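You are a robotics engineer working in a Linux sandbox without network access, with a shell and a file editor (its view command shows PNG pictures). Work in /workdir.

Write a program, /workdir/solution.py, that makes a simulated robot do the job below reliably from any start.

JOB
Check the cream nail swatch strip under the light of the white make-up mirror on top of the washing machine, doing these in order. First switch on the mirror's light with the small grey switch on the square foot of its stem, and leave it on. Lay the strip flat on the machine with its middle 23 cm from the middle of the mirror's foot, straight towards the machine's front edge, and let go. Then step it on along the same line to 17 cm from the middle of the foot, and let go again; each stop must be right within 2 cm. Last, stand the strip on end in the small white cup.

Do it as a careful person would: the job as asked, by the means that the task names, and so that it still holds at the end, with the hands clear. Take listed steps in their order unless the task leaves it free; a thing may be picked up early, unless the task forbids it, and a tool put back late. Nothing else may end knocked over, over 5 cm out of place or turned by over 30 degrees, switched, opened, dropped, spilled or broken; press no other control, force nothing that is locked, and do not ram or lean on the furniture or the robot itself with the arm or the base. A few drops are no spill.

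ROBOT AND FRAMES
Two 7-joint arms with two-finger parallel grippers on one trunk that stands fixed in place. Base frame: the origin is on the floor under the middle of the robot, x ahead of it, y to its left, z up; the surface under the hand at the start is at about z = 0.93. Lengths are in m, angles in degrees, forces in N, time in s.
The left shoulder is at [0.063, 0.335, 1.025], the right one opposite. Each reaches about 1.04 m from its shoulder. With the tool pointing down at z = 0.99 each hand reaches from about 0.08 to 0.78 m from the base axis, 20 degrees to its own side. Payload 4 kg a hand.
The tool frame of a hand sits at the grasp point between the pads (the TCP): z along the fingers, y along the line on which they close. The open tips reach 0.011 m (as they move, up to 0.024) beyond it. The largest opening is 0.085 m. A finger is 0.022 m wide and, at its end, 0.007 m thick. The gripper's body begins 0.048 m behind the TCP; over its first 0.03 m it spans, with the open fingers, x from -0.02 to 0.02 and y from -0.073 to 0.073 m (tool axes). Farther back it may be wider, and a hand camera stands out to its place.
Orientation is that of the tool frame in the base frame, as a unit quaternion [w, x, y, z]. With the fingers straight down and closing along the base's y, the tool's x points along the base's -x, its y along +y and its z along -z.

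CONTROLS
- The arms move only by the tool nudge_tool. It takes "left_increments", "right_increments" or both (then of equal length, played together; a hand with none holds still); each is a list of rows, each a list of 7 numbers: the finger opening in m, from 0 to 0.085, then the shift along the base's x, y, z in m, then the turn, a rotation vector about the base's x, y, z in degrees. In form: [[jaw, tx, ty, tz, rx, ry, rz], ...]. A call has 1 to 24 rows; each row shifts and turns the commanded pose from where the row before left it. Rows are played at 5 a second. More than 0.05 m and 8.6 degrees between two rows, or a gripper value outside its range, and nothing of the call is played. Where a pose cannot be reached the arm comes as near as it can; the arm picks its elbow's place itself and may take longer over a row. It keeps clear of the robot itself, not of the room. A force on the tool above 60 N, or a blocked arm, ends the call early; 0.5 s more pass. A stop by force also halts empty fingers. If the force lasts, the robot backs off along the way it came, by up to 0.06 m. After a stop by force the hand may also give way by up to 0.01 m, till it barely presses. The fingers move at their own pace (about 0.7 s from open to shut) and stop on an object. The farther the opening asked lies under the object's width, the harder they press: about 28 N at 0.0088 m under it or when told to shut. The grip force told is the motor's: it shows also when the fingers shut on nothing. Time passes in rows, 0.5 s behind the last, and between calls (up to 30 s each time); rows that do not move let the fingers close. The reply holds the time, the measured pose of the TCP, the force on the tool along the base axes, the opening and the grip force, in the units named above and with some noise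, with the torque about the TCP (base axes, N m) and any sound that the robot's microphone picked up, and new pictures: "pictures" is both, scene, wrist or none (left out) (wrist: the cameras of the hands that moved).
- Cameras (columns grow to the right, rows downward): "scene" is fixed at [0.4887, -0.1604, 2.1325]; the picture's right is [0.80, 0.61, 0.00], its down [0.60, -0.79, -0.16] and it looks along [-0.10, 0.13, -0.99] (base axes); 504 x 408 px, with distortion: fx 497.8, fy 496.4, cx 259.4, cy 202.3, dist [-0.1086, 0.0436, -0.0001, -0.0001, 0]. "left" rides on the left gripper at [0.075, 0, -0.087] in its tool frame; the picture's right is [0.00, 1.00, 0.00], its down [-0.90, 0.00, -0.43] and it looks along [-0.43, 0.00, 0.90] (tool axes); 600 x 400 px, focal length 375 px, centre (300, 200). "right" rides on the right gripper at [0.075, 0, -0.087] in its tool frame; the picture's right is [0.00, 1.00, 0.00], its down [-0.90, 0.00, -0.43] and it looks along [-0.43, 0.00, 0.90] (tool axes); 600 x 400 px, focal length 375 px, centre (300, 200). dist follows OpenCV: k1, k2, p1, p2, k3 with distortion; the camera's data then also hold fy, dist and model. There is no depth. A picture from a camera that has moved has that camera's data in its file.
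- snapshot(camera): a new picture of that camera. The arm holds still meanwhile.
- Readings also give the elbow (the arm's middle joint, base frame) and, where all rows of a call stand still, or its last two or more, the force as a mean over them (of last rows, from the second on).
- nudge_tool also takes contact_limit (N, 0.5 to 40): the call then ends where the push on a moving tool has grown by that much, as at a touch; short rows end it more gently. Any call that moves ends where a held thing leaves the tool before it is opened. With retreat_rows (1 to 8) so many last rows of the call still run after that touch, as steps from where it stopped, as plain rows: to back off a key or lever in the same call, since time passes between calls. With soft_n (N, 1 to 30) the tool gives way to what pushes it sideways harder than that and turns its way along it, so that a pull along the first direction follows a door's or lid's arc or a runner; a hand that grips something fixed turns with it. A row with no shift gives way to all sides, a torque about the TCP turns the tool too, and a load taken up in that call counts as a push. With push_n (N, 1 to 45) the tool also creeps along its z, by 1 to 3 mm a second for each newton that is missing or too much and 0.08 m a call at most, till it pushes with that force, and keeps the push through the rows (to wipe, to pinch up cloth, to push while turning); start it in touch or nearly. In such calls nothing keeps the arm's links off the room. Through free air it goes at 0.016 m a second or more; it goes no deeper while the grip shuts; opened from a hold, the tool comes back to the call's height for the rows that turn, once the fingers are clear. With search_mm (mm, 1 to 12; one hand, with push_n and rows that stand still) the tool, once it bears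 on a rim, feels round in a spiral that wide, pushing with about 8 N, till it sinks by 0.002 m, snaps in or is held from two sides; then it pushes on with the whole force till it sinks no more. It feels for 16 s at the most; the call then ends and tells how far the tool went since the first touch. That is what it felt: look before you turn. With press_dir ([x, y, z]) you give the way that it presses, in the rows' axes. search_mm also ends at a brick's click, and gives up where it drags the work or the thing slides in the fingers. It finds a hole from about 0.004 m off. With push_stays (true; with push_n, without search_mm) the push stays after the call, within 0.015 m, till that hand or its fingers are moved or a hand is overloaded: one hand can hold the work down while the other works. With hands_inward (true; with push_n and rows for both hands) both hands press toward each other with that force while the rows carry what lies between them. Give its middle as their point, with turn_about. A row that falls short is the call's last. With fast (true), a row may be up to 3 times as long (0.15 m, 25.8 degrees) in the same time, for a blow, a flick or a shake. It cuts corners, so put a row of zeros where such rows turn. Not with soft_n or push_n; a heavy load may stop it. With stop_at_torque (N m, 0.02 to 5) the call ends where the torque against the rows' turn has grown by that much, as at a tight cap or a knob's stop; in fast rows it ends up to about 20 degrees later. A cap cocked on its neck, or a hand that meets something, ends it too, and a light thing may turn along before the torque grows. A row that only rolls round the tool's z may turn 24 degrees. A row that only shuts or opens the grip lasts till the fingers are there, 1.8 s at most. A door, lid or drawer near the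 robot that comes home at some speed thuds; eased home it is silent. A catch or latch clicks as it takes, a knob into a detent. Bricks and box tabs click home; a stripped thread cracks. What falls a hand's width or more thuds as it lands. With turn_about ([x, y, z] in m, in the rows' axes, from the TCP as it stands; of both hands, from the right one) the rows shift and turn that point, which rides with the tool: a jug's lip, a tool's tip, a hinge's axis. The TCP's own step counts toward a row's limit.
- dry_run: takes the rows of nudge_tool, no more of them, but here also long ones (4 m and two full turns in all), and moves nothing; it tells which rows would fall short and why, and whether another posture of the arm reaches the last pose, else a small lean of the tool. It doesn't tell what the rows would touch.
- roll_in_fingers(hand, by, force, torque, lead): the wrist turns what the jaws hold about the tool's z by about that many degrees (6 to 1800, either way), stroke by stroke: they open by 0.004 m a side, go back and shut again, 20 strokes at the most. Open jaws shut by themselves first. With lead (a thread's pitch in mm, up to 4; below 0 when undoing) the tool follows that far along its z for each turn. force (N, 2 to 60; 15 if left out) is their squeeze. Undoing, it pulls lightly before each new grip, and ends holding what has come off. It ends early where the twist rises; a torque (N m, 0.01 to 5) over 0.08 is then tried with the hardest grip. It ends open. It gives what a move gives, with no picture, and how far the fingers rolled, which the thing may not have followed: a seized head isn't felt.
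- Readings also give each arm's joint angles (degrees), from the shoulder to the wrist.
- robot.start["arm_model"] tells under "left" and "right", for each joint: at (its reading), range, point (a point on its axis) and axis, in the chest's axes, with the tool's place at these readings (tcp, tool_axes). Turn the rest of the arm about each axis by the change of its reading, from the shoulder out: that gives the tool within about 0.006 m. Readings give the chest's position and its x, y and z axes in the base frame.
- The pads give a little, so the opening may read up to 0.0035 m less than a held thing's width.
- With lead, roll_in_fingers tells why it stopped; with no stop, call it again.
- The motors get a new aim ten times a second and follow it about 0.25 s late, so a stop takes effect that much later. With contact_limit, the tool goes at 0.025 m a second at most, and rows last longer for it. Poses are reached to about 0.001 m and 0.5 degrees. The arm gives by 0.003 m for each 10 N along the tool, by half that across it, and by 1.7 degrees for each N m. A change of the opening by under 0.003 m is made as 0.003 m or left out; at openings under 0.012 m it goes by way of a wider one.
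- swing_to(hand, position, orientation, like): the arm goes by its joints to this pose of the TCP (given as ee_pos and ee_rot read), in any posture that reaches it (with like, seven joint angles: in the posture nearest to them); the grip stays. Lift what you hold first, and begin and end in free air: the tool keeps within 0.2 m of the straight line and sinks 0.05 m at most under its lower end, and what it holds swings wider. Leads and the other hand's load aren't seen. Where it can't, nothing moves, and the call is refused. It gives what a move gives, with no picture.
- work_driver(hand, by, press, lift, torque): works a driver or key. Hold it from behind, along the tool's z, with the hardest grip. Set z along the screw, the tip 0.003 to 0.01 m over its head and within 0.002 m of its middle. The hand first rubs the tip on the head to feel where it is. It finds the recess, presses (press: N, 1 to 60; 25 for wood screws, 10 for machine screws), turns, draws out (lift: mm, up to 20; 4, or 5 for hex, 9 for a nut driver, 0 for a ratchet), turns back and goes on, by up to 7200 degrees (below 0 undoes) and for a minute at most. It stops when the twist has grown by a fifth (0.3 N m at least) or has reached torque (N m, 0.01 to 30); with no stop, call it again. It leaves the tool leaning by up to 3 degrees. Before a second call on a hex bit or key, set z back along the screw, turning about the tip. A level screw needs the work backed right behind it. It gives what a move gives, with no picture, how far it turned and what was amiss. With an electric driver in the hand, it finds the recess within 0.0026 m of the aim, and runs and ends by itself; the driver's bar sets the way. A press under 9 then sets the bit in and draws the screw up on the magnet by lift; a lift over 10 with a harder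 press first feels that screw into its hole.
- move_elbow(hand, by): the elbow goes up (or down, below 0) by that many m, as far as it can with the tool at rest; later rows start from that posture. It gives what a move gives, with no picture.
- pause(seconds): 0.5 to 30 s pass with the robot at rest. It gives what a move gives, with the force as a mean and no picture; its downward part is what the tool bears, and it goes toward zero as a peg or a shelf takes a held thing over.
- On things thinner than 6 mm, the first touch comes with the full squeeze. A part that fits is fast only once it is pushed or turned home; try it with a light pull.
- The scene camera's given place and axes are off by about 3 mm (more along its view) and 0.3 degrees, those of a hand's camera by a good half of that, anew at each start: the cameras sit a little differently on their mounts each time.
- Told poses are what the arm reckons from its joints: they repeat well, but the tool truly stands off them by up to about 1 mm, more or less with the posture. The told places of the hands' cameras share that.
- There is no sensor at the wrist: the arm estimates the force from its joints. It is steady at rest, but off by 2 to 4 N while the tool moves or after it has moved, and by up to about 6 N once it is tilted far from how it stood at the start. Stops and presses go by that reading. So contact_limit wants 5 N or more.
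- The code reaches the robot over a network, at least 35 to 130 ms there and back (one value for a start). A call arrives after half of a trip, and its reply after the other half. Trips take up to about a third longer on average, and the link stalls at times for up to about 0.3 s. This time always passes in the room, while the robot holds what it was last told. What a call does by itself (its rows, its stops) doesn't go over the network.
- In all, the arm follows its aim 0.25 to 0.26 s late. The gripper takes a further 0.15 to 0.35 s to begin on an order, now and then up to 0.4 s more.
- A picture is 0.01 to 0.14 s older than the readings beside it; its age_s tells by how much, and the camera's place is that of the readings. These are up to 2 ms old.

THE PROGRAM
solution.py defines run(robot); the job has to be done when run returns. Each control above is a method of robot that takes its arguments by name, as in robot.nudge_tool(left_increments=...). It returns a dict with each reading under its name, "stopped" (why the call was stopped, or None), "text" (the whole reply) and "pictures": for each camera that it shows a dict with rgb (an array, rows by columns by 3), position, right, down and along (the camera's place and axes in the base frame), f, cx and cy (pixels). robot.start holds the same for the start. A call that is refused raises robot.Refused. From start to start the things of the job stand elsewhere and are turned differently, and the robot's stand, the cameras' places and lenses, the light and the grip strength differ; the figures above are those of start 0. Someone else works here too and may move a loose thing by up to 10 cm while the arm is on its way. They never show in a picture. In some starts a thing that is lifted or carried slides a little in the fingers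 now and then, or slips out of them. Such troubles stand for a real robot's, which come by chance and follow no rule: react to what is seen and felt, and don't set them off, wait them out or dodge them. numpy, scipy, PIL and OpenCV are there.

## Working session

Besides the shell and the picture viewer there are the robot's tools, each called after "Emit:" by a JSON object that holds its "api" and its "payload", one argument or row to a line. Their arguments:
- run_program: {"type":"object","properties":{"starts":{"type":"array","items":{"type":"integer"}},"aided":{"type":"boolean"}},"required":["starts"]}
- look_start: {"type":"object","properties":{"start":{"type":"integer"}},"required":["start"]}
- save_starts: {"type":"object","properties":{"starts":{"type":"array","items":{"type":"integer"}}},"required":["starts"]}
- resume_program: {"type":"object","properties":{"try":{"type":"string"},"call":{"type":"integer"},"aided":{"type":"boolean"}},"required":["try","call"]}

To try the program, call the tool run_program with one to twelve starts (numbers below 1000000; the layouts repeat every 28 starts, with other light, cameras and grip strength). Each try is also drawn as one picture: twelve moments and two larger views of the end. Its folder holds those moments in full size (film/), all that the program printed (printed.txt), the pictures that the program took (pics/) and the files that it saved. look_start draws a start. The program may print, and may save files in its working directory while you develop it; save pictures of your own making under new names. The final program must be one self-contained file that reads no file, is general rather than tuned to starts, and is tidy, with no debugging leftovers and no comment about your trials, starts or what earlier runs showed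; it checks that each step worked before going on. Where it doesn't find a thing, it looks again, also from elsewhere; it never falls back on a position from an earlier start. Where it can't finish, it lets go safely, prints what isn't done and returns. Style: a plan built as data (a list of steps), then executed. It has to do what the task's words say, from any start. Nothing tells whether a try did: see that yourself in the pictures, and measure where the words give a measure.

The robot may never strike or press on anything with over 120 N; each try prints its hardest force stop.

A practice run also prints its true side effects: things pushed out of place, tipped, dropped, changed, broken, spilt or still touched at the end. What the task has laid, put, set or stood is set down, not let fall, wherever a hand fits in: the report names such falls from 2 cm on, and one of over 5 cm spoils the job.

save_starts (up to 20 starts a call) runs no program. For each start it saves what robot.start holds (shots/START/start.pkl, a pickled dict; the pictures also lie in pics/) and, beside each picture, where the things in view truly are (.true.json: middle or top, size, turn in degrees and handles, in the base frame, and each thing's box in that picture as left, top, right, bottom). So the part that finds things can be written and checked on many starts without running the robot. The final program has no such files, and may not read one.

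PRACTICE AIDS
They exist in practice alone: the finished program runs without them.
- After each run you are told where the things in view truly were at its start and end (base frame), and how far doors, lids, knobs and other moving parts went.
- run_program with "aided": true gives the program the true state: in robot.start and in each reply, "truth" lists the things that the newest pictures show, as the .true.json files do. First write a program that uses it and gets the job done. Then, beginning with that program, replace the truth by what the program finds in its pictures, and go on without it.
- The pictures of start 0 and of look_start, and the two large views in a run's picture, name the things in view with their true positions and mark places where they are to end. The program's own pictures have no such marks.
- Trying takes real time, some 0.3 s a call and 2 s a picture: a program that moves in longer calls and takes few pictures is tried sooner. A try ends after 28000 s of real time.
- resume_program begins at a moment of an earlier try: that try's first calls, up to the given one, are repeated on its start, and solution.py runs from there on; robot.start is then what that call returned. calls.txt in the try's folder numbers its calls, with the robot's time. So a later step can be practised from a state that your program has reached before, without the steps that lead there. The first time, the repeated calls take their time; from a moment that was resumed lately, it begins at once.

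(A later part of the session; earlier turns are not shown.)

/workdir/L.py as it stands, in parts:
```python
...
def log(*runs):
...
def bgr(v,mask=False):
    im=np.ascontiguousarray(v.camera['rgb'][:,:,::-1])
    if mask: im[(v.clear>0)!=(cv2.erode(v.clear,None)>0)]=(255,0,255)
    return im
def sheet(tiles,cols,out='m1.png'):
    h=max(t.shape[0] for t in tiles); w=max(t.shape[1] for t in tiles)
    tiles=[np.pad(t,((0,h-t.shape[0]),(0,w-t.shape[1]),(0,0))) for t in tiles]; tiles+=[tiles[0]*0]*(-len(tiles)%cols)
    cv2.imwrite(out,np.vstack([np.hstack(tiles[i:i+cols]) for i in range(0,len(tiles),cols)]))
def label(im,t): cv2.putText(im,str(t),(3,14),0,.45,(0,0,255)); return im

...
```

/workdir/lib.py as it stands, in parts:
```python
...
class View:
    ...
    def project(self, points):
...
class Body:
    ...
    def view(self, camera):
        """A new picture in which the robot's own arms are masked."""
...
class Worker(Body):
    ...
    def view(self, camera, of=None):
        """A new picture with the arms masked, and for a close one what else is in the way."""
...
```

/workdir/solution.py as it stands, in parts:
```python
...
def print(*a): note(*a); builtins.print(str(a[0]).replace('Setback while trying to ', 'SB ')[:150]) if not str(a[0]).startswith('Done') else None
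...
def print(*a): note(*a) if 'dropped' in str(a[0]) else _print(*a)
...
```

Emit:
{"api": "run_program", "payload": {
  "starts": [14016,14009,14010,14011,14012,14013,14014,14015],
  "aided": true
}}

```text
start 14016: the program ran to its end; ended at 302 s after 132 calls; force stops 0; side effects: none; picture: runs/033_start14016/film.png
truly, at the start (base frame, m): mirror light switch middle [0.766, 0.051, 0.958], turned to -0.0 degrees (shut 0.0, open 24.0); nail swatch middle [0.502, -0.14, 0.937], turned 90.0 degrees; washer top top [0.675, -0.025, 0.93], turned -90.0 degrees; rinsing cup middle [0.786, 0.27, 0.968], turned 167.0 degrees; washer program dial middle [0.336, -0.02, 0.856], turned to -0.0 degrees (shut 0.0, open 315.0); washer soap drawer middle [0.427, 0.191, 0.85], slid to 0.0 (shut 0.0, open 0.2); washer power button middle [0.344, -0.205, 0.84], slid to -0.0 (shut 0.0, open 0.002); make-up mirror head middle [0.729, 0.11, 1.13], turned to 0.0 degrees (shut 0.0, open 60.0); washer start button middle [0.344, -0.31, 0.84], slid to -0.0 (shut 0.0, open 0.002); make-up mirror lid middle [0.699, 0.048, 0.956], turned to -0.0 degrees (shut 0.0, open 92.0)
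truly, at the end (base frame, m): mirror light switch middle [0.766, 0.052, 0.958], turned to 23.9 degrees (shut 0.0, open 24.0); nail swatch middle [0.718, 0.252, 0.98], turned -138.0 degrees; washer top top [0.675, -0.025, 0.93], turned -90.0 degrees; rinsing cup middle [0.786, 0.27, 0.968], turned 167.0 degrees; lint screen middle [0.5, -0.54, 0.954], turned 0.0 degrees; dryer water tank middle [0.418, -0.482, 0.848], slid to 0.0 (shut 0.0, open 0.2); lint ball middle [0.47, -0.7, 0.935], turned 150.0 degrees; washer soap drawer middle [0.427, 0.191, 0.85], slid to 0.0 (shut 0.0, open 0.2); lint ball middle [0.44, -0.74, 0.935], turned 0.0 degrees; dryer program dial middle [0.336, -0.695, 0.856], turned to -0.0 degrees (shut 0.0, open 315.0)
truly, parts that move: mirror light switch turns from 0 (shut) to 24 (open) degrees: -0 at the start, -0 to 24 on the way, 23.9 at the end; washer program dial turns from 0 (shut) to 315 (open) degrees: -0 at the start, -0 to -0 on the way, -0 at the end; washer soap drawer slides from 0 (shut) to 200 (open) mm: 0 at the start, 0 to 0 on the way, 0 at the end; washer power button slides from 0 (shut) to 2 (open) mm: -0 at the start, -0 to -0 on the way, -0 at the end; make-up mirror head turns from 0 (shut) to 60 (open) degrees: 0 at the start, 0 to 0 on the way, 0 at the end; washer start button slides from 0 (shut) to 2 (open) mm: -0 at the start, -0 to -0 on the way, -0 at the end; make-up mirror lid turns from 0 (shut) to 92 (open) degrees: -0 at the start, -0 to -0 on the way, -0 at the end; dryer water tank slides from 0 (shut) to 200 (open) mm: 0 at the start, 0 to 0 on the way, 0 at the end
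SB stand the strip on end in the cup: stopped in row 10 (left hand): the held thing left the tool; the commanded pose is now the measured one
SB stand the strip on end in the cup: the strip isn't where it was expected
SB stand the strip on end in the cup: the strip isn't where it was expected
SB stand the strip on end in the cup: not found: strip
Not done: stand the strip on end in the cup

start 14009: the program ran to its end; ended at 164 s after 64 calls; force stops 0; side effects: none; picture: runs/033_start14009/film.png
truly, at the start (base frame, m): mirror light switch middle [0.777, -0.159, 0.958], turned to -0.0 degrees (shut 0.0, open 24.0); nail swatch middle [0.516, -0.217, 0.937], turned 90.0 degrees; washer top top [0.625, -0.025, 0.93], turned -90.0 degrees; rinsing cup middle [0.534, 0.099, 0.968], turned 66.0 degrees; gel polish pot middle [0.607, -0.31, 0.939], turned 0.0 degrees; washer soap drawer middle [0.377, 0.191, 0.85], slid to 0.0 (shut 0.0, open 0.2); washer start button middle [0.294, -0.31, 0.84], slid to -0.0 (shut 0.0, open 0.002); washer program dial middle [0.286, -0.02, 0.856], turned to -0.0 degrees (shut 0.0, open 315.0); washer power button middle [0.294, -0.205, 0.84], slid to -0.0 (shut 0.0, open 0.002); lint screen middle [0.45, -0.54, 0.954], turned 0.0 degrees; dryer water tank middle [0.368, -0.482, 0.848], slid to 0.0 (shut 0.0, open 0.2); make-up mirror head middle [0.74, -0.1, 1.13], turned to 0.0 degrees (shut 0.0, open 60.0); make-up mirror lid middle [0.71, -0.162, 0.956], turned to -0.0 degrees (shut 0.0, open 92.0)
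truly, at the end (base frame, m): mirror light switch middle [0.777, -0.158, 0.958], turned to 24.0 degrees (shut 0.0, open 24.0); nail swatch middle [0.586, 0.141, 0.98], turned -169.0 degrees; washer top top [0.625, -0.025, 0.93], turned -90.0 degrees; rinsing cup middle [0.534, 0.099, 0.968], turned 66.0 degrees; lint screen middle [0.45, -0.54, 0.954], turned 0.0 degrees; dryer water tank middle [0.368, -0.482, 0.848], slid to 0.0 (shut 0.0, open 0.2); gel polish pot middle [0.607, -0.31, 0.939], turned 0.0 degrees; lint ball middle [0.42, -0.7, 0.935], turned 150.0 degrees; washer soap drawer middle [0.377, 0.191, 0.85], slid to 0.0 (shut 0.0, open 0.2); water heater dial middle [0.435, 0.748, 0.96], turned to 90.0 degrees (shut 0.0, open 180.0); dryer program dial middle [0.286, -0.695, 0.856], turned to -0.0 degrees (shut 0.0, open 315.0)
truly, parts that move: mirror light switch turns from 0 (shut) to 24 (open) degrees: -0 at the start, -0 to 24 on the way, 24 at the end; washer soap drawer slides from 0 (shut) to 200 (open) mm: 0 at the start, 0 to 0 on the way, 0 at the end; washer start button slides from 0 (shut) to 2 (open) mm: -0 at the start, -0 to -0 on the way, -0 at the end; washer program dial turns from 0 (shut) to 315 (open) degrees: -0 at the start, -0 to -0 on the way, -0 at the end; washer power button slides from 0 (shut) to 2 (open) mm: -0 at the start, -0 to -0 on the way, -0 at the end; dryer water tank slides from 0 (shut) to 200 (open) mm: 0 at the start, 0 to 0 on the way, 0 at the end; make-up mirror head turns from 0 (shut) to 60 (open) degrees: 0 at the start, 0 to 0 on the way, 0 at the end; make-up mirror lid turns from 0 (shut) to 92 (open) degrees: -0 at the start, -0 to -0 on the way, -0 at the end
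SB stand the strip on end in the cup: the strip isn't where it was expected
SB stand the strip on end in the cup: there is no way to the strip
SB stand the strip on end in the cup: there is no way to the strip
SB stand the strip on end in the cup: there is no way to the strip
Not done: stand the strip on end in the cup

start 14010: the program ran to its end; ended at 147 s after 60 calls; force stops 0; side effects: none; picture: runs/033_start14010/film.png
truly, at the start (base frame, m): mirror light switch middle [0.891, -0.113, 0.958], turned to -0.0 degrees (shut 0.0, open 24.0); nail swatch middle [0.526, -0.194, 0.937], turned 90.0 degrees; washer top top [0.725, -0.025, 0.93], turned -90.0 degrees; rinsing cup middle [0.779, 0.148, 0.968], turned 166.0 degrees; washer power button middle [0.394, -0.205, 0.84], slid to -0.0 (shut 0.0, open 0.002); washer soap drawer middle [0.477, 0.191, 0.85], slid to 0.0 (shut 0.0, open 0.2); washer program dial middle [0.386, -0.02, 0.856], turned to -0.0 degrees (shut 0.0, open 315.0); washer start button middle [0.394, -0.31, 0.84], slid to -0.0 (shut 0.0, open 0.002)
truly, at the end (base frame, m): mirror light switch middle [0.891, -0.111, 0.958], turned to 24.0 degrees (shut 0.0, open 24.0); nail swatch middle [0.715, 0.125, 0.98], turned -135.0 degrees; washer top top [0.725, -0.025, 0.93], turned -90.0 degrees; rinsing cup middle [0.779, 0.148, 0.968], turned 166.0 degrees; lint screen middle [0.55, -0.54, 0.954], turned 0.0 degrees; washer start button middle [0.394, -0.31, 0.84], slid to -0.0 (shut 0.0, open 0.002); dryer water tank middle [0.468, -0.482, 0.848], slid to 0.0 (shut 0.0, open 0.2); washer power button middle [0.394, -0.205, 0.84], slid to -0.0 (shut 0.0, open 0.002); lint ball middle [0.52, -0.7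, 0.935], turned 150.0 degrees; washer soap drawer middle [0.477, 0.191, 0.85], slid to 0.0 (shut 0.0, open 0.2); dryer program dial middle [0.386, -0.695, 0.856], turned to -0.0 degrees (shut 0.0, open 315.0); lint ball middle [0.49, -0.74, 0.935], turned 0.0 degrees; water heater dial middle [0.535, 0.748, 0.96], turned to 90.0 degrees (shut 0.0, open 180.0)
truly, parts that move: mirror light switch turns from 0 (shut) to 24 (open) degrees: -0 at the start, -0 to 24 on the way, 24 at the end; washer power button slides from 0 (shut) to 2 (open) mm: -0 at the start, -0 to -0 on the way, -0 at the end; washer soap drawer slides from 0 (shut) to 200 (open) mm: 0 at the start, 0 to 0 on the way, 0 at the end; washer program dial turns from 0 (shut) to 315 (open) degrees: -0 at the start, -0 to -0 on the way, -0 at the end; washer start button slides from 0 (shut) to 2 (open) mm: -0 at the start, -0 to -0 on the way, -0 at the end; water heater dial turns from 0 (shut) to 180 (open) degrees: 90 at the start, 90 to 90 on the way, 90 at the end; dryer water tank slides from 0 (shut) to 200 (open) mm: 0 at the start, 0 to 0 on the way, 0 at the end; make-up mirror head turns from 0 (shut) to 60 (open) degrees: 0 at the start, 0 to 0 on the way, 0 at the end
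SB stand the strip on end in the cup: there is no way to the strip
SB stand the strip on end in the cup: there is no way to the strip
SB stand the strip on end in the cup: there is no way to the strip
SB stand the strip on end in the cup: there is no way to the strip
Not done: stand the strip on end in the cup

start 14011: the program ran to its end; ended at 247 s after 89 calls; force stops 0; side effects: none; picture: runs/033_start14011/film.png
truly, at the start (base frame, m): mirror light switch middle [0.775, 0.012, 0.958], turned to -0.0 degrees (shut 0.0, open 24.0); nail swatch middle [0.418, -0.206, 0.937], turned 90.0 degrees; washer top top [0.675, -0.025, 0.93], turned -90.0 degrees; rinsing cup middle [0.652, 0.167, 0.968], turned -67.0 degrees; washer program dial middle [0.336, -0.02, 0.856], turned to -0.0 degrees (shut 0.0, open 315.0); washer power button middle [0.344, -0.205, 0.84], slid to -0.0 (shut 0.0, open 0.002); washer soap drawer middle [0.427, 0.191, 0.85], slid to 0.0 (shut 0.0, open 0.2); make-up mirror head middle [0.738, 0.071, 1.13], turned to 0.0 degrees (shut 0.0, open 60.0); washer start button middle [0.344, -0.31, 0.84], slid to -0.0 (shut 0.0, open 0.002); make-up mirror lid middle [0.708, 0.009, 0.956], turned to -0.0 degrees (shut 0.0, open 92.0)
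truly, at the end (base frame, m): mirror light switch middle [0.774, 0.012, 0.958], turned to 24.0 degrees (shut 0.0, open 24.0); nail swatch middle [0.582, 0.148, 0.98], turned -128.0 degrees; washer top top [0.675, -0.025, 0.93], turned -90.0 degrees; rinsing cup middle [0.652, 0.167, 0.968], turned -67.0 degrees; lint screen middle [0.5, -0.54, 0.954], turned 0.0 degrees; dryer water tank middle [0.418, -0.482, 0.848], slid to 0.0 (shut 0.0, open 0.2); washer soap drawer middle [0.427, 0.191, 0.85], slid to 0.0 (shut 0.0, open 0.2); dryer program dial middle [0.336, -0.695, 0.856], turned to -0.0 degrees (shut 0.0, open 315.0); gel polish pot middle [0.699, -0.31, 0.939], turned 0.0 degrees
truly, parts that move: mirror light switch turns from 0 (shut) to 24 (open) degrees: -0 at the start, -0 to 24 on the way, 24 at the end; washer program dial turns from 0 (shut) to 315 (open) degrees: -0 at the start, -0 to -0 on the way, -0 at the end; washer power button slides from 0 (shut) to 2 (open) mm: -0 at the start, -0 to -0 on the way, -0 at the end; washer soap drawer slides from 0 (shut) to 200 (open) mm: 0 at the start, 0 to 0 on the way, 0 at the end; make-up mirror head turns from 0 (shut) to 60 (open) degrees: 0 at the start, 0 to 0 on the way, 0 at the end; washer start button slides from 0 (shut) to 2 (open) mm: -0 at the start, -0 to -0 on the way, -0 at the end; make-up mirror lid turns from 0 (shut) to 92 (open) degrees: -0 at the start, -0 to -0 on the way, -0 at the end; dryer water tank slides from 0 (shut) to 200 (open) mm: 0 at the start, 0 to 0 on the way, 0 at the end
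SB stand the strip on end in the cup: the strip isn't where it was expected
SB stand the strip on end in the cup: the strip isn't where it was expected
SB stand the strip on end in the cup: the strip isn't where it was expected
SB stand the strip on end in the cup: the strip isn't where it was expected
Not done: stand the strip on end in the cup

start 14012: the program ran to its end; ended at 292 s after 138 calls; force stops 0; side effects: none; picture: runs/033_start14012/film.png
truly, at the start (base frame, m): mirror light switch middle [0.712, -0.001, 0.958], turned to -0.0 degrees (shut 0.0, open 24.0); nail swatch middle [0.52, -0.051, 0.937], turned 90.0 degrees; washer top top [0.625, -0.025, 0.93], turned -90.0 degrees; rinsing cup middle [0.461, 0.158, 0.968], turned 123.0 degrees; washer soap drawer middle [0.377, 0.191, 0.85], slid to 0.0 (shut 0.0, open 0.2); washer program dial middle [0.286, -0.02, 0.856], turned to -0.0 degrees (shut 0.0, open 315.0); washer power button middle [0.294, -0.205, 0.84], slid to -0.0 (shut 0.0, open 0.002); make-up mirror head middle [0.675, 0.058, 1.13], turned to 0.0 degrees (shut 0.0, open 60.0); washer start button middle [0.294, -0.31, 0.84], slid to -0.0 (shut 0.0, open 0.002); make-up mirror lid middle [0.645, -0.004, 0.956], turned to -0.0 degrees (shut 0.0, open 92.0); gel polish pot middle [0.611, -0.31, 0.939], turned 0.0 degrees; make-up mirror middle [0.675, 0.032, 1.03], turned 0.0 degrees
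truly, at the end (base frame, m): mirror light switch middle [0.712, 0.001, 0.958], turned to 24.0 degrees (shut 0.0, open 24.0); nail swatch middle [0.462, 0.161, 0.989], turned 168.0 degrees; washer top top [0.625, -0.025, 0.93], turned -90.0 degrees; rinsing cup middle [0.461, 0.158, 0.968], turned 123.0 degrees; lint screen middle [0.45, -0.54, 0.954], turned 0.0 degrees; dryer water tank middle [0.368, -0.482, 0.848], slid to 0.0 (shut 0.0, open 0.2); lint ball middle [0.42, -0.7, 0.935], turned 150.0 degrees; gel polish pot middle [0.611, -0.31, 0.939], turned 0.0 degrees; washer soap drawer middle [0.377, 0.191, 0.85], slid to 0.0 (shut 0.0, open 0.2); dryer program dial middle [0.286, -0.695, 0.856], turned to -0.0 degrees (shut 0.0, open 315.0); lint ball middle [0.52, -0.73, 0.935], turned 100.0 degrees
truly, parts that move: mirror light switch turns from 0 (shut) to 24 (open) degrees: -0 at the start, -0 to 24 on the way, 24 at the end; washer soap drawer slides from 0 (shut) to 200 (open) mm: 0 at the start, 0 to 0 on the way, 0 at the end; washer program dial turns from 0 (shut) to 315 (open) degrees: -0 at the start, -0 to -0 on the way, -0 at the end; washer power button slides from 0 (shut) to 2 (open) mm: -0 at the start, -0 to -0 on the way, -0 at the end; make-up mirror head turns from 0 (shut) to 60 (open) degrees: 0 at the start, 0 to 0 on the way, 0 at the end; washer start button slides from 0 (shut) to 2 (open) mm: -0 at the start, -0 to -0 on the way, -0 at the end; make-up mirror lid turns from 0 (shut) to 92 (open) degrees: -0 at the start, -0 to -0 on the way, -0 at the end; dryer water tank slides from 0 (shut) to 200 (open) mm: 0 at the start, 0 to 0 on the way, 0 at the end
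SB stand the strip on end in the cup: not found: strip
SB stand the strip on end in the cup: the fingers didn't close on the strip

start 14013: the program ran to its end; ended at 251 s after 104 calls; force stops 0; side effects: none; picture: runs/033_start14013/film.png
truly, at the start (base frame, m): mirror light switch middle [0.684, -0.096, 0.958], turned to -0.0 degrees (shut 0.0, open 24.0); nail swatch middle [0.633, -0.155, 0.937], turned 90.0 degrees; washer top top [0.675, -0.025, 0.93], turned -90.0 degrees; rinsing cup middle [0.436, 0.208, 0.968], turned 159.0 degrees; make-up mirror head middle [0.647, -0.037, 1.13], turned to 0.0 degrees (shut 0.0, open 60.0); washer power button middle [0.344, -0.205, 0.84], slid to -0.0 (shut 0.0, open 0.002); washer program dial middle [0.336, -0.02, 0.856], turned to -0.0 degrees (shut 0.0, open 315.0); washer soap drawer middle [0.427, 0.191, 0.85], slid to 0.0 (shut 0.0, open 0.2); make-up mirror lid middle [0.617, -0.099, 0.956], turned to -0.0 degrees (shut 0.0, open 92.0); washer start button middle [0.344, -0.31, 0.84], slid to -0.0 (shut 0.0, open 0.002); make-up mirror middle [0.647, -0.063, 1.03], turned 0.0 degrees
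truly, at the end (base frame, m): mirror light switch middle [0.684, -0.094, 0.958], turned to 24.0 degrees (shut 0.0, open 24.0); nail swatch middle [0.436, 0.206, 0.989], turned -70.0 degrees; washer top top [0.675, -0.025, 0.93], turned -90.0 degrees; rinsing cup middle [0.436, 0.208, 0.968], turned 159.0 degrees; lint screen middle [0.5, -0.54, 0.954], turned 0.0 degrees; dryer water tank middle [0.418, -0.482, 0.848], slid to 0.0 (shut 0.0, open 0.2); lint ball middle [0.47, -0.7, 0.935], turned 150.0 degrees; washer soap drawer middle [0.427, 0.191, 0.85], slid to 0.0 (shut 0.0, open 0.2); dryer program dial middle [0.336, -0.695, 0.856], turned to -0.0 degrees (shut 0.0, open 315.0); lint ball middle [0.57, -0.73, 0.935], turned 100.0 degrees
truly, parts that move: mirror light switch turns from 0 (shut) to 24 (open) degrees: -0 at the start, -0 to 24 on the way, 24 at the end; make-up mirror head turns from 0 (shut) to 60 (open) degrees: 0 at the start, 0 to 0 on the way, 0 at the end; washer power button slides from 0 (shut) to 2 (open) mm: -0 at the start, -0 to -0 on the way, -0 at the end; washer program dial turns from 0 (shut) to 315 (open) degrees: -0 at the start, -0 to -0 on the way, -0 at the end; washer soap drawer slides from 0 (shut) to 200 (open) mm: 0 at the start, 0 to 0 on the way, 0 at the end; make-up mirror lid turns from 0 (shut) to 92 (open) degrees: -0 at the start, -0 to -0 on the way, -0 at the end; washer start button slides from 0 (shut) to 2 (open) mm: -0 at the start, -0 to -0 on the way, -0 at the end; dryer water tank slides from 0 (shut) to 200 (open) mm: 0 at the start, 0 to 0 on the way, 0 at the end
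SB stand the strip on end in the cup: the strip isn't where it was expected

start 14014: the program ran to its end; ended at 309 s after 135 calls; force stops 0; side effects: none; picture: runs/033_start14014/film.png
truly, at the start (base frame, m): mirror light switch middle [0.709, 0.011, 0.958], turned to -0.0 degrees (shut 0.0, open 24.0); nail swatch middle [0.544, -0.283, 0.937], turned 90.0 degrees; washer top top [0.675, -0.025, 0.93], turned -90.0 degrees; rinsing cup middle [0.564, 0.261, 0.968], turned 178.0 degrees; make-up mirror head middle [0.672, 0.07, 1.13], turned to 0.0 degrees (shut 0.0, open 60.0); washer power button middle [0.344, -0.205, 0.84], slid to -0.0 (shut 0.0, open 0.002); washer program dial middle [0.336, -0.02, 0.856], turned to -0.0 degrees (shut 0.0, open 315.0); gel polish pot middle [0.62, -0.215, 0.939], turned 0.0 degrees; washer start button middle [0.344, -0.31, 0.84], slid to -0.0 (shut 0.0, open 0.002); washer soap drawer middle [0.427, 0.191, 0.85], slid to 0.0 (shut 0.0, open 0.2); make-up mirror lid middle [0.642, 0.008, 0.956], turned to -0.0 degrees (shut 0.0, open 92.0); make-up mirror middle [0.672, 0.044, 1.03], turned 0.0 degrees
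truly, at the end (base frame, m): mirror light switch middle [0.709, 0.013, 0.958], turned to 24.0 degrees (shut 0.0, open 24.0); nail swatch middle [0.501, 0.239, 0.98], turned -122.0 degrees; washer top top [0.675, -0.025, 0.93], turned -90.0 degrees; rinsing cup middle [0.564, 0.261, 0.968], turned 178.0 degrees; lint screen middle [0.5, -0.54, 0.954], turned 0.0 degrees; dryer water tank middle [0.418, -0.482, 0.848], slid to 0.0 (shut 0.0, open 0.2); washer soap drawer middle [0.427, 0.191, 0.85], slid to 0.0 (shut 0.0, open 0.2); dryer program dial middle [0.336, -0.695, 0.856], turned to -0.0 degrees (shut 0.0, open 315.0); water heater dial middle [0.485, 0.748, 0.96], turned to 90.0 degrees (shut 0.0, open 180.0); gel polish pot middle [0.62, -0.215, 0.939], turned 0.0 degrees
truly, parts that move: mirror light switch turns from 0 (shut) to 24 (open) degrees: -0 at the start, -0 to 24 on the way, 24 at the end; make-up mirror head turns from 0 (shut) to 60 (open) degrees: 0 at the start, 0 to 0 on the way, 0 at the end; washer power button slides from 0 (shut) to 2 (open) mm: -0 at the start, -0 to -0 on the way, -0 at the end; washer program dial turns from 0 (shut) to 315 (open) degrees: -0 at the start, -0 to -0 on the way, -0 at the end; washer start button slides from 0 (shut) to 2 (open) mm: -0 at the start, -0 to -0 on the way, -0 at the end; washer soap drawer slides from 0 (shut) to 200 (open) mm: 0 at the start, 0 to 0 on the way, 0 at the end; make-up mirror lid turns from 0 (shut) to 92 (open) degrees: -0 at the start, -0 to -0 on the way, -0 at the end; water heater dial turns from 0 (shut) to 180 (open) degrees: 90 at the start, 90 to 90 on the way, 90 at the end
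SB step the strip on to 17 cm from the mirror's foot: stopped in row 5 (right hand): the held thing left the tool; the commanded pose is now the measu
SB stand the strip on end in the cup: the strip isn't where it was expected
SB stand the strip on end in the cup: the strip isn't where it was expected
SB stand the strip on end in the cup: not found: strip
SB stand the strip on end in the cup: the strip isn't where it was expected
Not done: stand the strip on end in the cup

start 14015: the program ran to its end; ended at 315 s after 125 calls; force stops 0; side effects: none; picture: runs/033_start14015/film.png
truly, at the start (base frame, m): mirror light switch middle [0.78, -0.113, 0.958], turned to -0.0 degrees (shut 0.0, open 24.0); nail swatch middle [0.526, -0.113, 0.937], turned 90.0 degrees; washer top top [0.675, 0.025, 0.93], turned -90.0 degrees; rinsing cup middle [0.652, 0.18, 0.968], turned 108.0 degrees; washer power button middle [0.344, -0.155, 0.84], slid to -0.0 (shut 0.0, open 0.002); washer start button middle [0.344, -0.26, 0.84], slid to -0.0 (shut 0.0, open 0.002); gel polish pot middle [0.62, -0.223, 0.939], turned 0.0 degrees; washer program dial middle [0.336, 0.03, 0.856], turned to -0.0 degrees (shut 0.0, open 315.0); washer soap drawer middle [0.427, 0.241, 0.85], slid to 0.0 (shut 0.0, open 0.2); make-up mirror head middle [0.743, -0.054, 1.13], turned to 0.0 degrees (shut 0.0, open 60.0); make-up mirror lid middle [0.713, -0.116, 0.956], turned to -0.0 degrees (shut 0.0, open 92.0); dryer water tank middle [0.418, -0.432, 0.848], slid to 0.0 (shut 0.0, open 0.2)
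truly, at the end (base frame, m): mirror light switch middle [0.779, -0.113, 0.958], turned to 24.0 degrees (shut 0.0, open 24.0); nail swatch middle [0.639, 0.114, 0.98], turned 107.0 degrees; washer top top [0.675, 0.025, 0.93], turned -90.0 degrees; rinsing cup middle [0.652, 0.18, 0.968], turned 108.0 degrees; lint screen middle [0.5, -0.49, 0.954], turned 0.0 degrees; dryer water tank middle [0.418, -0.432, 0.848], slid to 0.0 (shut 0.0, open 0.2); lint ball middle [0.47, -0.65, 0.935], turned 150.0 degrees; washer soap drawer middle [0.427, 0.241, 0.85], slid to 0.0 (shut 0.0, open 0.2); dryer program dial middle [0.336, -0.645, 0.856], turned to -0.0 degrees (shut 0.0, open 315.0); gel polish pot middle [0.62, -0.223, 0.939], turned 0.0 degrees
truly, parts that move: mirror light switch turns from 0 (shut) to 24 (open) degrees: -0 at the start, -0 to 24 on the way, 24 at the end; washer power button slides from 0 (shut) to 2 (open) mm: -0 at the start, -0 to -0 on the way, -0 at the end; washer start button slides from 0 (shut) to 2 (open) mm: -0 at the start, -0 to -0 on the way, -0 at the end; washer program dial turns from 0 (shut) to 315 (open) degrees: -0 at the start, -0 to -0 on the way, -0 at the end; washer soap drawer slides from 0 (shut) to 200 (open) mm: 0 at the start, 0 to 0 on the way, 0 at the end; make-up mirror head turns from 0 (shut) to 60 (open) degrees: 0 at the start, 0 to 0 on the way, 0 at the end; make-up mirror lid turns from 0 (shut) to 92 (open) degrees: -0 at the start, -0 to -0 on the way, -0 at the end; dryer water tank slides from 0 (shut) to 200 (open) mm: 0 at the start, 0 to 0 on the way, 0 at the end
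SB stand the strip on end in the cup: stopped in row 9 (left hand): the held thing left the tool; the commanded pose is now the measured one
SB stand the strip on end in the cup: stopped in row 4 (right hand): the held thing left the tool; the commanded pose is now the measured one
SB stand the strip on end in the cup: stopped in row 5 (right hand): the held thing left the tool; the commanded pose is now the measured one
SB stand the strip on end in the cup: the strip isn't where it was expected
Not done: stand the strip on end in the cup
```

```bash
cd /workdir && export OMP_NUM_THREADS=1 && cp final_v5.py solution.py && python brief.py 33 | cut -c1-1800; cat > s1.py <<'E'
import L,cv2,numpy as np,pickle
from lib import *
E=[e for e in L.log(33) if 'nail swatch' in e['T'] and abs(e['T']['nail swatch']['centre'][2]-.98)<.002 and e['held'] is None]
print(len(E)); print(E[0]['T']['nail swatch'])
tiles=[]
for e in E:
    v=L.view(e); s=e['T']['nail swatch']; c=np.array(s['centre']); u,w,d=v.project(c[None]); r=int(max(30,v.camera['f']*.085/d[0]))
    im=np.pad(L.bgr(v),((400,400),(400,400),(0,0)))[int(w[0])+400-r:int(w[0])+400+r,int(u[0])+400-r:int(u[0])+400+r]
    if im.size: tiles.append(L.label(cv2.resize(im,(190,190),interpolation=cv2.INTER_CUBIC),e['id'][5:]+e['camera'][0]))
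print(len(tiles)); L.sheet(tiles[::2][:48],8)
E
python s1.py
```

```text
== runs/033_start14009
3:Cright,1.0472,0.8727 5:mirror 0.0 e[-0.6 0.1] glow -0.35 9:low 0.0263 14:mirror -0.2 e[-0.1 0.3] glow 0.14 DONE
 15:Cright,0.,0.2618,0.,0. 15:Cright,0.,0.5236,-0.02,0.,0. 17:strip -0.1 e[-1.4 -0.5] 30:strip 0.4 e[-1.2 -0.5] DONE
 32:Cleft,0.,0.8378,-0.039,0.,-1.3963,-3.1416,0.06 32:Cleft,0.,0.8378,-0.039,0.,-1.3963,-3.1416,0.06 36:strip 0.6 e[-1.4 -2. ] 43:Cleft,-1.3963,-3.1416,0.06 46:cup 0.0 e[1.3 1.1] 52:K WHILE TRYING TO STAND THE STRIP ON END IN THE CUP: DROPPED 55:Cleft,0.,0.8378,-0.039,0.,-1.0472,-3.1416,0.06 58:RIP ON END IN THE CUP: THE STRIP ISN'T WHERE IT WAS EXPECTED 62:CNone 62:ND THE STRIP ON END IN THE CUP: THERE IS NO WAY TO THE STRIP 63:CNone 63:ND THE STRIP ON END IN THE CUP: THERE IS NO WAY TO THE STRIP 64:CNone 64:ND THE STRIP ON END IN THE CUP: THERE IS NO WAY TO THE STRIP 64:NOT DONE: STAND THE STRIP ON END IN THE CUP
== runs/033_start14010
3:Cright,1.0472,0.8727 5:mirror -0.2 e[3.9 0.3] glow -0.36 9:low 0.0256 14:mirror 0.4 e[3.9 0.6] glow 0.20 DONE
 15:Cright,0.,0.2618,0.,0. 15:Cleft,0.,0.7854,0.,0.,0. 19:strip 0.0 e[-2.7 1. ] 32:strip 0.0 e[-2.6 1.1] DONE
 34:Cleft,0.,0.8378,-0.039,0.,-0.6981,-3.1416,-0.06 34:Cleft,0.,0.8378,-0.039,0.,-0.6981,-3.1416,-0.06 36:strip -0.2 e[-2.9 1.1] 43:Cleft,-0.6981,-3.1416,-0.06 46:cup 0.0 e[0.7 0.6] 52:K WHILE TRYING TO STAND THE STRIP ON END IN THE CUP: DROPPED 57:CNone 57:ND THE STRIP ON END IN THE CUP: THERE IS NO WAY TO THE STRIP 58:CNone 58:ND THE STRIP ON END IN THE CUP: THERE IS NO WAY TO THE STRIP 59:CNone 59:ND THE STRIP ON END IN THE CUP: THERE IS NO WAY TO THE STRIP 60:CNone 60:ND THE STRIP ON END IN THE CUP: THERE IS NO WAY TO THE STRIP 60:NOT DONE: STAND THE STRIP ON END IN THE CUP
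== runs/033_start14011
3:Cright,1.0472,0.8727 5:mirror 0.2 e[3.6 2.4] glow -0.37 9:low 0.0253 14:mirror -0.4 e[4.4 3.2] glow 0.17 DONE
 15:Cright,0.,0.,0.,0. 15:Cleft,0.,0.7854,0.,0.,0. 19:strip 0.0 e[-1.2 -1.6] 32:strip -0.7 e[-1.6 -1.8] DONE
 34:Cleft,0.,0.8378,-0.039,0.,-0.6981,-3.1416,-0.06 34:Cleft,0.,0.8378,-0.039,0.,-0.6981,-3.1416,-0.06 36:strip -0.4 e[-0.9 -1.8] 43:Cleft,-0.6981,-3.1416,-0.06 46:cup 0.0 e[-2.1 1.4] 52:K WHILE TRYING TO STAND THE STRIP ON END IN THE CUP: DROPPED 57:Cleft,0.,0.8378,-0.039,0.,-1.0472,-3.1416,-0.06 60:RIP ON END IN THE CUP: THE STRIP ISN'T WHERE IT WAS EXPECTED 64:Cleft,0.,0.6981,-0.039,0.,-1.0472,-3.1416,-0.06 67:RIP ON END IN THE CUP: THE STRIP ISN'T WHERE IT WAS EXPECTED 74:Cleft,0.,0.8378,-0.039,0.,0.,3.1416,0.06 79:RIP ON END IN THE CUP: THE STRIP ISN'T WHERE IT WAS EXPECTED 83:Cright,0.,0.8378,-0.039,0.,0.,-3.1416,0.06 86:RIP ON END IN THE CUP: THE STRIP ISN'T WHERE IT WAS EXPECTED 89:NOT DONE: STAND THE STRIP ON END IN THE CUP
== runs/033_start14012
3:Cright,1.0472,0.8727 5:mirror -0.7 e[-0.4 0.5] glow -0.32 9:low 0.0266 14:mirror 0.1 e[-1.6 0.7] glow 0.15 DONE
 15:Cleft,0.,0.2618,0.,0. 15:Cleft,0.,0.7854,0.,0.,0. 19:strip 0.0 e[0.8 1.2] 22:LEFT('strip' 24:LEFT('strip' 24:Cleft,0.,0.7854,0.,0.,0. 27:strip -0.8 e[0.5 1.8] 40:strip 0.0 e[1.2 1.6] DONE
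 42:Cleft,0.,0.8378,-0.039,0.,0.3491,3.1416,-0.06 42:Cleft,0.,0.8378,-0.039,0.,0.3491,3.1416,-0.06 44:strip -0.2 e[1.5 1.4] 51:Cleft,0.3491,3.1416,-0.06 54:cup 0.0 e[-4.5 -4.2] 60:K WHILE TRYING TO STAND THE STRIP ON END IN THE CUP: DROPPED 98:incup False 98:RYING TO STAND THE STRIP ON END IN THE CUP: NOT FOUND: STRIP 101:Cleft,0.,0.8378,-0.039,0.,0.6981,3.1416,0.06 104:strip 27.3 e[-7.5 -4.9] 109:STOP stopped in row 2 (left hand): the held thing left the tool; the commanded pose is now the  109:RIP ON END IN THE CUP: THE FINGERS DIDN'T CLOSE ON THE STRIP 116:Cright,3.1416,0.8378,-0.039,0.,1.3963,3.1416,0.06 119:strip -85.3 e[-0.3 -2.5] 126:Cright,1.3963,3.1416,0.06 128:cup 0.0 e[0.6 0.8] 138:incup True DONE
== runs/033_start14013
7:Cright,1.0472,0.8727 9:mirror -0.4 e[ 3.5 -0.1] glow -0.37 13:low 0.0264 17:mirror -0.2 e[ 2.3 -0.3] glow 0.18 DONE
 18:CNone 18:Cright,1.0472,0.5236 18:Cright,1.0472,0.5236 20:strip -0.4 e[ 2.4 -1.3] 30:strip -0.2 e[ 3. -1.2] 30:Cright,0.,0.5236,0.,0. 30:Cleft,0.,0.7854,0.,0.,0. 35:strip 0.1 e[-0.5 0.3] 48:strip -0.4 e[-1. -0.4] DONE
 50:Cleft,0.,0.8378,-0.039,0.,0.6981,3.1416,-0.06 50:Cleft,0.,0.8378,-0.039,0.,0.6981,3.1416,-0.06 52:strip -0.4 e[-0.7 -0.2] 59:Cleft,0.6981,3.1416,-0.06 62:cup 0.0 e[-2.7 -1.5] 68:K WHILE TRYING TO STAND THE STRIP ON END IN THE CUP: DROPPED 73:Cright,0.,0.8378,-0.039,0.,1.7453,3.1416,0.06 76:RIP ON END IN THE CUP: THE STRIP ISN'T WHERE IT WAS EXPECTED 80:Cleft,0.,0.8378,-0.039,0.,0.6981,3.1416,-0.06 83:strip 30.8 e[-4.2 -4. ] 83:Cleft,0.,0.8378,-0.039,0.,0.6981,3.1416,-0.06 85:strip 34.6 e[-4.9 -2.4] 92:Cleft,0.3491,3.1416,-0.06 94:cup 0.0 e[-3. -0.7] 98:low 0.0058 104:incup True DONE
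== runs/033_start14014
3:Cright,1.0472,0.8727 5:mirror 0.0 e[ 1. -1.2] glow -0.35 9:low 0.0264 13:mirror 0.2 e[ 1.2 -0.9] glow 0.13 DONE
 14:Cright,0.,0.2618,0.,0. 14:Cright,0.,0.5236,-0.02,0.,0. 16:strip 0.0 e[-0.7 -0.4] 20:LEFT('strip' 22:LEFT('strip' 22:Cright,0.,0.5236,-0.02,0.,0. 25:strip 1.3 e[-0.6 -0.8] 32:STOP stopped in row 5 (right hand): the held thing left the tool; the commanded pose is now the 32:NG LEFT THE TOOL; THE COMMANDED POSE IS NOW THE MEASURED ONE 38:Cright,0.,0.,0.,0. 38:Cleft,0.,0.7854,0.,0.,0. 40:strip -1.2 e[-2.1 0.9] 53:strip -0.3 e[-2.1 0.7] DONE
 55:Cleft,0.,0.8378,-0.039,0.,-0.6981,-3.1416,-0.06 55:Cleft,0.,0.8378,-0.039,0.,-0.6981,-3.1416,-0.06 57:strip -0.5 e[-2.3 0.5] 64:Cleft,-0.6981,-3.1416,-0.06 67:cup 0.0 e[-1.4 0.9] 73:K WHILE TRYING TO STAND THE STRIP ON END IN THE CUP: DROPPED 78:Cleft,0.,0.8378,-0.039,0.,-1.0472,-3.1416,-0.06 81:RIP ON END IN THE CUP: THE STRIP ISN'T WHERE IT WAS EXPECTED 86:Cright,0.,0.8378,-0.039,0.,0.6981,-3.1416,0.06 89:RIP ON END IN THE CUP: THE STRIP ISN'T WHERE IT WAS EXPECTED 126:incup False 126:RYING TO STAND THE STRIP ON END IN THE CUP: NOT FOUND: STRIP 129:Cleft,0.,0.8378,-0.039,0.,-1.0472,-3.1416,-0.06 132:RIP ON END IN THE CUP: THE STRIP ISN'T WHERE IT WAS EXPECTED 135:NOT DONE: STAND THE STRIP ON END IN THE CUP
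== runs/033_start14015
3:Cright,1.0472,0.8727 5:mirror 0.1 e[0.1 6. ] glow -0.39 9:low 0.0223 13:mirror -0.4 e[0.8 6.6] glow 0.15 DONE
 14:Cleft,0.,0.2618,0.,0. 14:Cleft,0.,0.7854,0.,0.,0. 18:strip 0.2 e[-1.1 0.2] 31:strip 0.3 e[-1.5 -0.3] DONE
 33:Cleft,0.,0.8378,-0.039,0.,-0.6981,-3.1416,-0.06 33:Cleft,0.,0.8378,-0.039,0.,-0.6981,-3.1416,-0.06 35:strip 0.0 e[-1.4 -0.4] 42:Cleft,-0.6981,-3.1416,-0.06 44:STOP stopped in row 9 (left hand): the held thing left the tool; the commanded pose is now the  44:NG LEFT THE TOOL; THE COMMANDED POSE IS NOW THE MEASURED ONE 49:Cright,0.,0.8378,-0.039,0.,0.3491,-3.1416,0.06 49:Cright,0.,0.8378,-0.039,0.,0.3491,-3.1416,0.06 51:strip 59.5 e[-1.8 4.8] 57:STOP stopped in row 4 (right hand): the held thing left the tool; the commanded pose is now the 57:NG LEFT THE TOOL; THE COMMANDED POSE IS NOW THE MEASURED ONE 63:Cright,0.,0.8378,-0.039,0.,0.3491,-3.1416,0.06 63:Cright,0.,0.8378,-0.039,0.,0.3491,-3.1416,0.06 65:strip 62.6 e[-2.1 4.3] 72:Cright,0.3491,-3.1416,0.06 73:STOP stopped in row 5 (right hand): the held thing left the tool; the commanded pose is now the 73:NG LEFT THE TOOL; THE COMMANDED POSE IS NOW THE MEASURED ONE 79:Cright,0.,0.8378,-0.039,0.,0.3491,-3.1416,0.06 79:Cright,0.,0.8378,-0.039,0.,0.3491,-3.1416,0.06 81:strip 60.0 e[-2.1 3.9] 88:Cright,0.3491,-3.1416,-0.06 91:cup 0.0 e[-4.7 -0.5] 97:K WHILE TRYING TO STAND THE STRIP ON END IN THE CUP: DROPPED 109:Cleft,0.,0.8378,-0.039,0.,0.6981,3.1416,-0.06 114:strip 17.7 e[-3. -2.] 117:LEFT('strip' 119:Cleft,0.,0.8378,-0.039,0.,0.6981,3.1416,-0.06 122:RIP ON END IN THE CUP: THE STRIP ISN'T WHERE IT WAS EXPECTED 125:NOT DONE: STAND THE STRIP ON END IN THE CUP
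== runs/033_start14016
3:Cright,1.0472,0.8727 5:mirror 0.2 e[-0.2 4.8] glow -0.19 9:low 0.0235 13:mirror 0.1 e[0.3 5.1] glow 0.00 DONE
 14:Cright,0.,0.2618,0.,0. 14:Cleft,0.,0.7854,0.,0.,0. 19:strip 0.0 e[-1.3 2. ] 32:strip 0.2 e[-1.5 2.1] DONE
 34:Cleft,0.,0.8378,-0.039,0.,-0.6981,-3.1416,-0.06 34:Cleft,0.,0.8378,-0.039,0.,-0.6981,-3.1416,-0.06 37:strip 0.0 e[-1.5 2.6] 44:Cleft,-0.6981,-3.1416,-0.06 45:STOP stopped in row 10 (left hand): the held thing left the tool; the commanded pose is now the 45:NG LEFT THE TOOL; THE COMMANDED POSE IS NOW THE MEASURED ONE 51:Cleft,0.,0.8378,-0.039,0.,-0.6981,-3.1416,-0.06 51:Cleft,0.,0.8378,-0.039,0.,-0.6981,-3.1416,-0.06 53:strip 11.5 e[-1.2 2. ] 60:Cleft,-0.6981,-3.1416,-0.06 63:cup 0.0 e[-1.7 -1.7] 69:K WHILE TRYING TO STAND THE STRIP ON END IN THE CUP: DROPPED 74:Cleft,0.,0.8378,-0.039,0.,-0.6981,-3.1416,-0.06 77:RIP ON END IN THE CUP: THE STRIP ISN'T WHERE IT WAS EXPECTED 88:Cleft,0.,0.8378,-0.039,0.,-0.3491,-3.1416,0.06 93:RIP ON END IN THE CUP: THE STRIP ISN'T WHERE IT WAS EXPECTED 130:incup False 130:RYING TO STAND THE STRIP ON END IN THE CUP: NOT FOUND: STRIP 132:NOT DONE: STAND THE STRIP ON END IN THE CUP
103
{'name': 'nail swatch', 'centre': [0.586, 0.141, 0.98], 'size': [0.03, 0.1, 0.014], 'yaw': -169.0, 'tilt': 90, 'foot_top_z': [0.93, 1.03]}
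100
```

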